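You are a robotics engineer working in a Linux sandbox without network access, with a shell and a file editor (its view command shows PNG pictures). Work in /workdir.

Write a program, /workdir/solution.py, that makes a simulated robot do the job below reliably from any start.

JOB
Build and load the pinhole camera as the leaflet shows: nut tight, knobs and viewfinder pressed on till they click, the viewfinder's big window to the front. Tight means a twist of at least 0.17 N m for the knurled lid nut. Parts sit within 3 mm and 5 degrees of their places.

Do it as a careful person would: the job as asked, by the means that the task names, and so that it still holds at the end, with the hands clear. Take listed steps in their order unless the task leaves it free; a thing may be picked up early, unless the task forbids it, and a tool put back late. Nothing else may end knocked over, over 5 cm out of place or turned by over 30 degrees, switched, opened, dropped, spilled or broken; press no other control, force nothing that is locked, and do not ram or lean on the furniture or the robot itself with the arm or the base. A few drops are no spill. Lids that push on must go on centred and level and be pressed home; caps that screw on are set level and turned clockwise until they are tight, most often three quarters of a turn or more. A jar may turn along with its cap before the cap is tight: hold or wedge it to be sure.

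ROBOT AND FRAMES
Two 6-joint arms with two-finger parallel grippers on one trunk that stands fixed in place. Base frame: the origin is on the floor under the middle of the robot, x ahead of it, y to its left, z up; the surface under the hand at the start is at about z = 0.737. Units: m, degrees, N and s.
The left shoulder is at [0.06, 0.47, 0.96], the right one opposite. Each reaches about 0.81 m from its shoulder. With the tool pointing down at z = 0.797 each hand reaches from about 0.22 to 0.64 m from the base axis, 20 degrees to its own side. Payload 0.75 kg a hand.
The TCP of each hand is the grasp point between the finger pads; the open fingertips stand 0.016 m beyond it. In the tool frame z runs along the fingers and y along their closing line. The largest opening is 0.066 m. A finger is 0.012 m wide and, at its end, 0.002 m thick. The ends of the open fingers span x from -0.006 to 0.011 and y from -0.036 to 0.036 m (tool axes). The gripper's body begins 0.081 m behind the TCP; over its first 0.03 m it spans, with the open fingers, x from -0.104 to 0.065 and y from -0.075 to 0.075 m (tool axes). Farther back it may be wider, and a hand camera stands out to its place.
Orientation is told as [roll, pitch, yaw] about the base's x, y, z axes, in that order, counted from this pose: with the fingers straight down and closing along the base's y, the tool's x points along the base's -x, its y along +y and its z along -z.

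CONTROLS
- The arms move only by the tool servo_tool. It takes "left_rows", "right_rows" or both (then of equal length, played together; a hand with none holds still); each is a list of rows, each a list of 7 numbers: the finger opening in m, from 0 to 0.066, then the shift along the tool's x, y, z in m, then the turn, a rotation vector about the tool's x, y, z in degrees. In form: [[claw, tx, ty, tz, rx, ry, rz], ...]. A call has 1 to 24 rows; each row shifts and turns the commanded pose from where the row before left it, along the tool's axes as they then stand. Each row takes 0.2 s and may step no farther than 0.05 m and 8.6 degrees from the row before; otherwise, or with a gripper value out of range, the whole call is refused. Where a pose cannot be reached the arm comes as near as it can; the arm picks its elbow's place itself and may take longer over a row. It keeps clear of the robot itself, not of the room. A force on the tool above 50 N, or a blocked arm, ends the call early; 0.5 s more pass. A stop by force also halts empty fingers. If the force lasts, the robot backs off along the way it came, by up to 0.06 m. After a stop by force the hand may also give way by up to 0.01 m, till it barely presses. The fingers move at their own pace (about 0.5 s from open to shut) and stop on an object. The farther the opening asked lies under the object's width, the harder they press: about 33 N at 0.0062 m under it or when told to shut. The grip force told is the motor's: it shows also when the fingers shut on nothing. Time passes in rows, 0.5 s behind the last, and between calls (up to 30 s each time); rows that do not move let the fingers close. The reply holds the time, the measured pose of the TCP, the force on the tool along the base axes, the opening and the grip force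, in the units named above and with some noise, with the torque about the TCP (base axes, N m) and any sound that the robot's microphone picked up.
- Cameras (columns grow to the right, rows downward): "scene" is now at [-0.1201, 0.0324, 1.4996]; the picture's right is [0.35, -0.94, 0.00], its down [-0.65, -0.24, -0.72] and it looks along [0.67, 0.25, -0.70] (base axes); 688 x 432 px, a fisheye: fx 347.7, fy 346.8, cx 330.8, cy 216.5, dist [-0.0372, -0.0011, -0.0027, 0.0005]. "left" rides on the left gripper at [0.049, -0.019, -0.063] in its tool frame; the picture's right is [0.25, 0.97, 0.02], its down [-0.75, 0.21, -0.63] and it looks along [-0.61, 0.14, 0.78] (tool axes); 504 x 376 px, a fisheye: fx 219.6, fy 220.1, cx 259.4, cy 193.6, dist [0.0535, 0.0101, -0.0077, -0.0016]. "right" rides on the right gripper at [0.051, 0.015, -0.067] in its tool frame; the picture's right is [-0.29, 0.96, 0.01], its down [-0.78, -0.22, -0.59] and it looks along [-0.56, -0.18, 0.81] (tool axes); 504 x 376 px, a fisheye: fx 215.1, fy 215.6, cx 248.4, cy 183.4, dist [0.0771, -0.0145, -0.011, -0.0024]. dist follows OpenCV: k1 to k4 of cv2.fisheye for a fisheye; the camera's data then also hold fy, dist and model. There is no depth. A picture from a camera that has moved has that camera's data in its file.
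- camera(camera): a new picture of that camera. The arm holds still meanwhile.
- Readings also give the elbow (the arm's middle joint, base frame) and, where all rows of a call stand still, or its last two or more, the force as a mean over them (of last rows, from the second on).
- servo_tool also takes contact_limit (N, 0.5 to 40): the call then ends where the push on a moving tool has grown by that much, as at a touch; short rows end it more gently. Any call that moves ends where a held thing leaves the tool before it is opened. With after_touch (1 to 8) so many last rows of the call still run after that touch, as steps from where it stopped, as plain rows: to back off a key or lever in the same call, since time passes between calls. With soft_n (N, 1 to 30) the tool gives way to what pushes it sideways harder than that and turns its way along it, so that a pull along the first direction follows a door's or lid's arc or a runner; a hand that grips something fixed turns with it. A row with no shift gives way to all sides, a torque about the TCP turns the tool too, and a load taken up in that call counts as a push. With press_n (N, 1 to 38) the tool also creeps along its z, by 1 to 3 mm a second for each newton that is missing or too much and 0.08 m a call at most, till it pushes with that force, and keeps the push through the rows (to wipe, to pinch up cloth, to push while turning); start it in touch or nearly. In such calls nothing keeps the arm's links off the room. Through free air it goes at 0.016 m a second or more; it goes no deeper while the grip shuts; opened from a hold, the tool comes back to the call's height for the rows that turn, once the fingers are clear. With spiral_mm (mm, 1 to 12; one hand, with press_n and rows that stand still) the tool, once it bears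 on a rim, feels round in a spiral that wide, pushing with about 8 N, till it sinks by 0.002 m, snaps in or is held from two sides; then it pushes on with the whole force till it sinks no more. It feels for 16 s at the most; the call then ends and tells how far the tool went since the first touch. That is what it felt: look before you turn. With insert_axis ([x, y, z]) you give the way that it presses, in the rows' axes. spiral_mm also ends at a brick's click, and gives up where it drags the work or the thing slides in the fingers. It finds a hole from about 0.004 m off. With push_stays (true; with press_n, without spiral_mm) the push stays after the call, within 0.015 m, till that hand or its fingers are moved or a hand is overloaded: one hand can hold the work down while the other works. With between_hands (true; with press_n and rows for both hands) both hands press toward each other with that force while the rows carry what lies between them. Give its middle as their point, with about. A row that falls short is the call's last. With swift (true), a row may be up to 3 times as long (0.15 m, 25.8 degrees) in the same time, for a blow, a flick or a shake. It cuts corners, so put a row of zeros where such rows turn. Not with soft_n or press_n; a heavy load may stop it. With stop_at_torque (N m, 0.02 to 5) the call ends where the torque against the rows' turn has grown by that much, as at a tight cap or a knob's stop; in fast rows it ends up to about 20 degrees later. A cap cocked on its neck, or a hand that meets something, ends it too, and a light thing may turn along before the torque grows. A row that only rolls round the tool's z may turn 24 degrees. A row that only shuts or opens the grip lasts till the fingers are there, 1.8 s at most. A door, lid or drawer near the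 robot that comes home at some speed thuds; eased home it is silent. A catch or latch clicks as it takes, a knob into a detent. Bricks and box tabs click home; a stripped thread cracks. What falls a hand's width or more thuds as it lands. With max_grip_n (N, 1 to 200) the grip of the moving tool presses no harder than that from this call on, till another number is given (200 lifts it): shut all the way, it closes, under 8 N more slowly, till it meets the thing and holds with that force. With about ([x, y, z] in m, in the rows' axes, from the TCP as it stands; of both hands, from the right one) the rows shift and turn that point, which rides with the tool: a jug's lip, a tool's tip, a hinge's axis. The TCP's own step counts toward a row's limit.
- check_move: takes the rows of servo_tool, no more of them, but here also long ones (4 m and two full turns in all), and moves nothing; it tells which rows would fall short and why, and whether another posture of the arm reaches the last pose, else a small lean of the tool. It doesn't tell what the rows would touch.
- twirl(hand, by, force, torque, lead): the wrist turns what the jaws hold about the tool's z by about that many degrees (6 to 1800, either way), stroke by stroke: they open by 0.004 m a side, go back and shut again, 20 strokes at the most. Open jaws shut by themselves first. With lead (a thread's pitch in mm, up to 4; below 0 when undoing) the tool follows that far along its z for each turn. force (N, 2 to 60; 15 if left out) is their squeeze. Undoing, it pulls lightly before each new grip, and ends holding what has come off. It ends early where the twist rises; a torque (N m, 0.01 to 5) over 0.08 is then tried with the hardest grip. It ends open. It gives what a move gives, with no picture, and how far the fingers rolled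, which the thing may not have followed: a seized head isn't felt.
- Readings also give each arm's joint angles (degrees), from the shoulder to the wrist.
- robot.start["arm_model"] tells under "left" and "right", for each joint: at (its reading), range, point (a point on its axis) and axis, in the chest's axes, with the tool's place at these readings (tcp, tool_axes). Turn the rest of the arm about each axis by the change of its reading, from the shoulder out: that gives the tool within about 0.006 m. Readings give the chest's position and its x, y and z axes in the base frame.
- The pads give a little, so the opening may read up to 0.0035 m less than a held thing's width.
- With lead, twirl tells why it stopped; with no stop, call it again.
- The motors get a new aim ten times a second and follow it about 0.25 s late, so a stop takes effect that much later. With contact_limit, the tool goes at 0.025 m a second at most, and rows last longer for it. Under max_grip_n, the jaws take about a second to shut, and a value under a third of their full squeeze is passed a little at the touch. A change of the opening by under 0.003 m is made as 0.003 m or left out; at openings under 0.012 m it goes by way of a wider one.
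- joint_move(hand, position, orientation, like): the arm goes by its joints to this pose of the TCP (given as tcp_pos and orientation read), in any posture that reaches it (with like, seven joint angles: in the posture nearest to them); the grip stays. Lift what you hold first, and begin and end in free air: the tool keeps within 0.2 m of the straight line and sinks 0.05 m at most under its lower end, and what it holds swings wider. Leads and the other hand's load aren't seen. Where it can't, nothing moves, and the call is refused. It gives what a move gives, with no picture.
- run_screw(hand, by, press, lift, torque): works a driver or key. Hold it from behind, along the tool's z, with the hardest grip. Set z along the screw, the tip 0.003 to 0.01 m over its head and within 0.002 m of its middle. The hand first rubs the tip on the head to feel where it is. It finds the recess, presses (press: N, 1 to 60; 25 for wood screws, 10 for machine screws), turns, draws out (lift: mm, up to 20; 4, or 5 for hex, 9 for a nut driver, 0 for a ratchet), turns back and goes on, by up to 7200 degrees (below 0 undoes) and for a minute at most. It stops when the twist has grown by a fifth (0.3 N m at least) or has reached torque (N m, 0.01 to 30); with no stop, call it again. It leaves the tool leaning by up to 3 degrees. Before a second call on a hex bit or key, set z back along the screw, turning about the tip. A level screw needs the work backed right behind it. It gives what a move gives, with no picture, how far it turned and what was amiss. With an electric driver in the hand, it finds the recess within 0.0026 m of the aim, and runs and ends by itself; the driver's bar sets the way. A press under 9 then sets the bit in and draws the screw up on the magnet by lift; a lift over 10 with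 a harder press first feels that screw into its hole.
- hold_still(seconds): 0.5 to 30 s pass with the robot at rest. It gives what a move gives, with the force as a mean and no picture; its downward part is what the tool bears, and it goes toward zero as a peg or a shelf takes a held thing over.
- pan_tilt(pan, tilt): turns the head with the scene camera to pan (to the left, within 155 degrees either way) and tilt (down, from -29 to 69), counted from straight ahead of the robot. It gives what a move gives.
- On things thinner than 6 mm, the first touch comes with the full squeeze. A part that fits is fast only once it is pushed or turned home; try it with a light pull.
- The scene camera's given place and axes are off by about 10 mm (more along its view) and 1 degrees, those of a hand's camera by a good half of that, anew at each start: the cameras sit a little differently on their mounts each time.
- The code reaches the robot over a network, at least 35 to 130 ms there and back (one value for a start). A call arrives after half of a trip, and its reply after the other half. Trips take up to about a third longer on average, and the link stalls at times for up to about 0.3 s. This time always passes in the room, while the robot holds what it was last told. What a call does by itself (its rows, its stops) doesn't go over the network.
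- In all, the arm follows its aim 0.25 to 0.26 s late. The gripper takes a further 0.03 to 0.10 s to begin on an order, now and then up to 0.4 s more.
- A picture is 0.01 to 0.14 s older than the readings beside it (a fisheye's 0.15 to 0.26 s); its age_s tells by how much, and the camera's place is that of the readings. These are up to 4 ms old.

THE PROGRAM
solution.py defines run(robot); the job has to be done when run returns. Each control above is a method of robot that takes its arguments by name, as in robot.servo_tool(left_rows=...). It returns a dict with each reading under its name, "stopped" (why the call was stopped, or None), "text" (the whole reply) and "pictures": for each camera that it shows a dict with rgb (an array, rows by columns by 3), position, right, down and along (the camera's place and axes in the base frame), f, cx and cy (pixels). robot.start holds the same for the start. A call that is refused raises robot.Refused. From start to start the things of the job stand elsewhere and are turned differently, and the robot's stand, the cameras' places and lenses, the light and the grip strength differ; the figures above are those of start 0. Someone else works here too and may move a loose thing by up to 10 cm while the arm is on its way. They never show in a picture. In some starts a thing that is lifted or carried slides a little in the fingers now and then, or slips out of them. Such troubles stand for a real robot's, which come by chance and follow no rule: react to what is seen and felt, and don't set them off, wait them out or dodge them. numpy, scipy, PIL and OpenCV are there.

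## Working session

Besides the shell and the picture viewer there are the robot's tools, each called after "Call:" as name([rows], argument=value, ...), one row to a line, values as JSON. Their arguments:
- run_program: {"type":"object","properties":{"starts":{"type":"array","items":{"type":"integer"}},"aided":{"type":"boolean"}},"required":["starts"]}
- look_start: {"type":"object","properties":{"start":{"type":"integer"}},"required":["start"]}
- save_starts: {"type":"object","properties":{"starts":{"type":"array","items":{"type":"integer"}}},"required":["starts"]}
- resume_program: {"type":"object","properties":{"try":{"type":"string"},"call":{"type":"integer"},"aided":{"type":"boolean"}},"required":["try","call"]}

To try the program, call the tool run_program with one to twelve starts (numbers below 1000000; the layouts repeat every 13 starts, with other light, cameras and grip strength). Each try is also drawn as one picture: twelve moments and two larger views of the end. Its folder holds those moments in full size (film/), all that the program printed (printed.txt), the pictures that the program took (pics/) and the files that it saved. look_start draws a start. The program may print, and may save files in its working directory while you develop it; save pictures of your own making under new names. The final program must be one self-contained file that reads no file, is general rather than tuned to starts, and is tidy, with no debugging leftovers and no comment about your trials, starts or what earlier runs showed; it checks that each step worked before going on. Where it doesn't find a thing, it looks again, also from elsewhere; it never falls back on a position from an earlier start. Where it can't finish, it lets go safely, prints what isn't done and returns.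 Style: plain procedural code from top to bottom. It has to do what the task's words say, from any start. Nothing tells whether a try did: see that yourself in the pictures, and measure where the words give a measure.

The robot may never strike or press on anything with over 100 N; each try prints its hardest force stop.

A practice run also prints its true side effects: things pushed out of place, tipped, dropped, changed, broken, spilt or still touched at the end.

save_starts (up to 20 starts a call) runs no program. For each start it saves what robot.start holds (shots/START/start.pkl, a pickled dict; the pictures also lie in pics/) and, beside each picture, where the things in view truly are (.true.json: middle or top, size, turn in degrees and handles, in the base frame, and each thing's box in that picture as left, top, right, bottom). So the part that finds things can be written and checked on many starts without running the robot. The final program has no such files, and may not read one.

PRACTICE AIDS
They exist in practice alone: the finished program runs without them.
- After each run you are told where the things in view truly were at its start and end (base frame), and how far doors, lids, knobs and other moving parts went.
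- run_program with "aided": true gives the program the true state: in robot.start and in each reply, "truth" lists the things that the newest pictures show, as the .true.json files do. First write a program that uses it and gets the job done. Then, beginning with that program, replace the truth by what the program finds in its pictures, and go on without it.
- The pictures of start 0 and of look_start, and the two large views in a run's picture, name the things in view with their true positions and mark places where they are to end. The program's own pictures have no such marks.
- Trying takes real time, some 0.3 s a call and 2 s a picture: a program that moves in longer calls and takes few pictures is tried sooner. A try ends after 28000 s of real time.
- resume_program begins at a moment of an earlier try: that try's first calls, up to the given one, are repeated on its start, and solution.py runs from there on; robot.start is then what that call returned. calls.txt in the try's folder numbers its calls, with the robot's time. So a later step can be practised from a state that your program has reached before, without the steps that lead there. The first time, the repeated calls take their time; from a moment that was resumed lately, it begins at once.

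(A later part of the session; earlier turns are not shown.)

View /tmp/inside062.png

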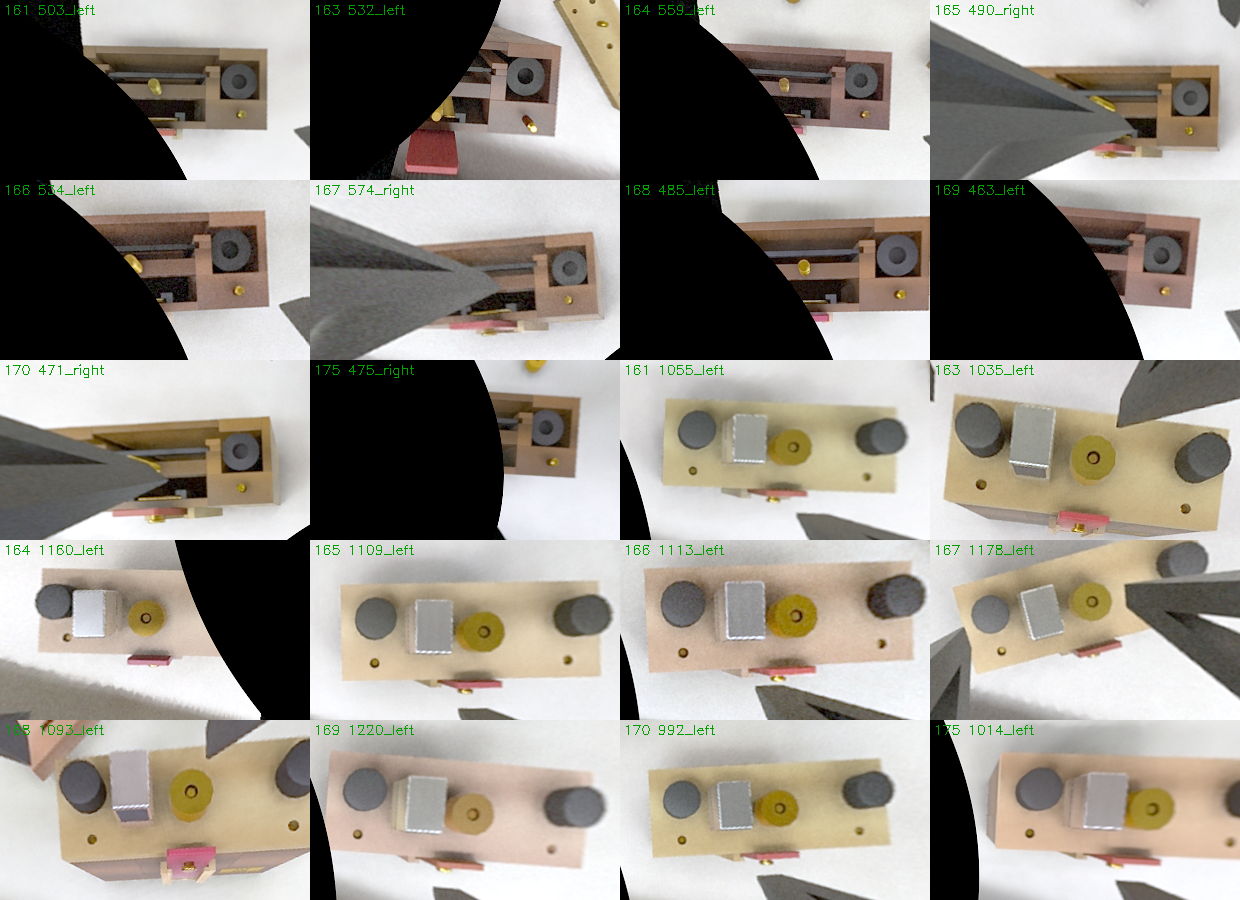

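View /tmp/s164.png

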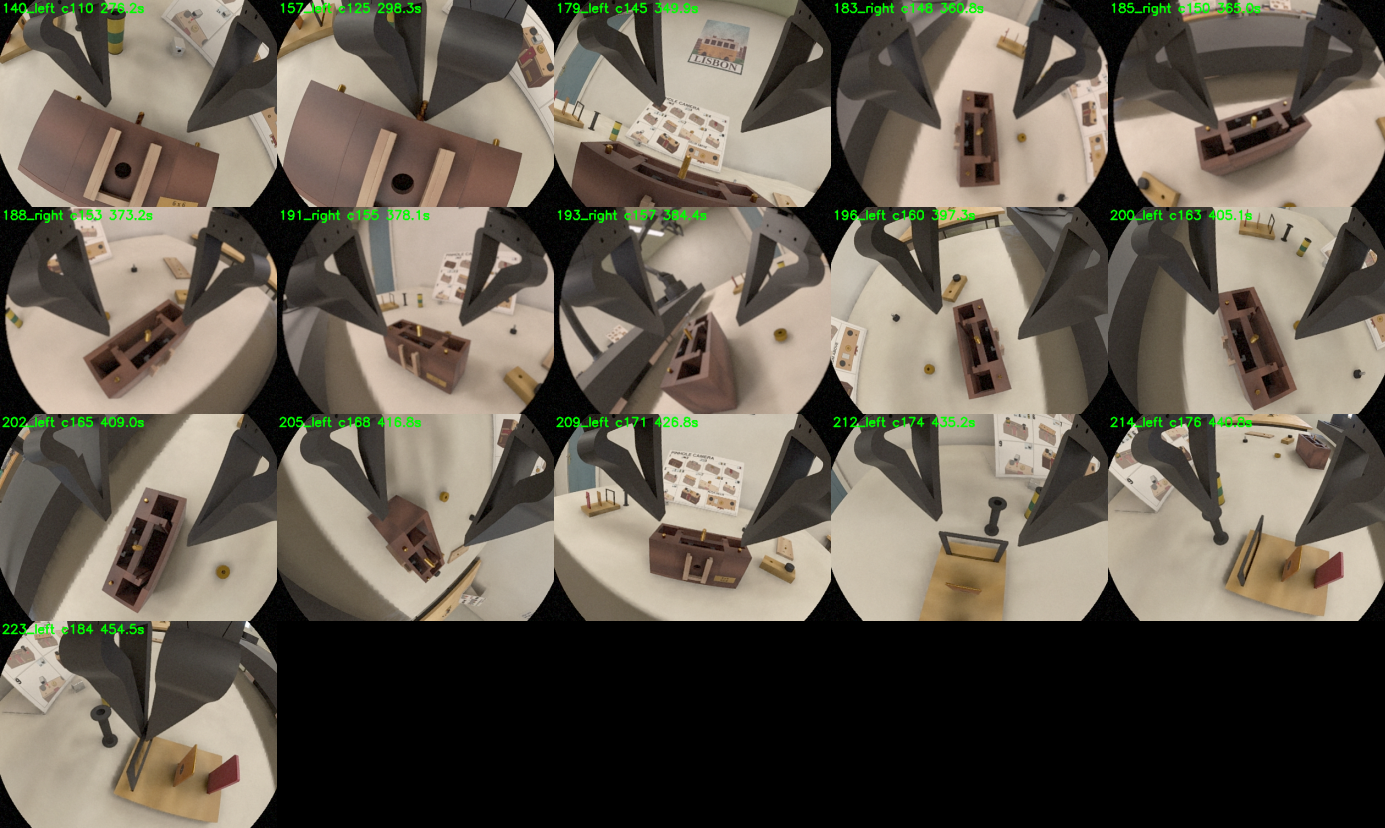

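```bash
cd /workdir && cmp solution.py /tmp/final_g.py && echo "solution.py matches the tested build" && python3 -m py_compile solution.py && wc -l solution.py && grep -nE "open\(|truth|pickle|imwrite|\.save\(" solution.py | head
```

```text
solution.py matches the tested build
3002 solution.py
```

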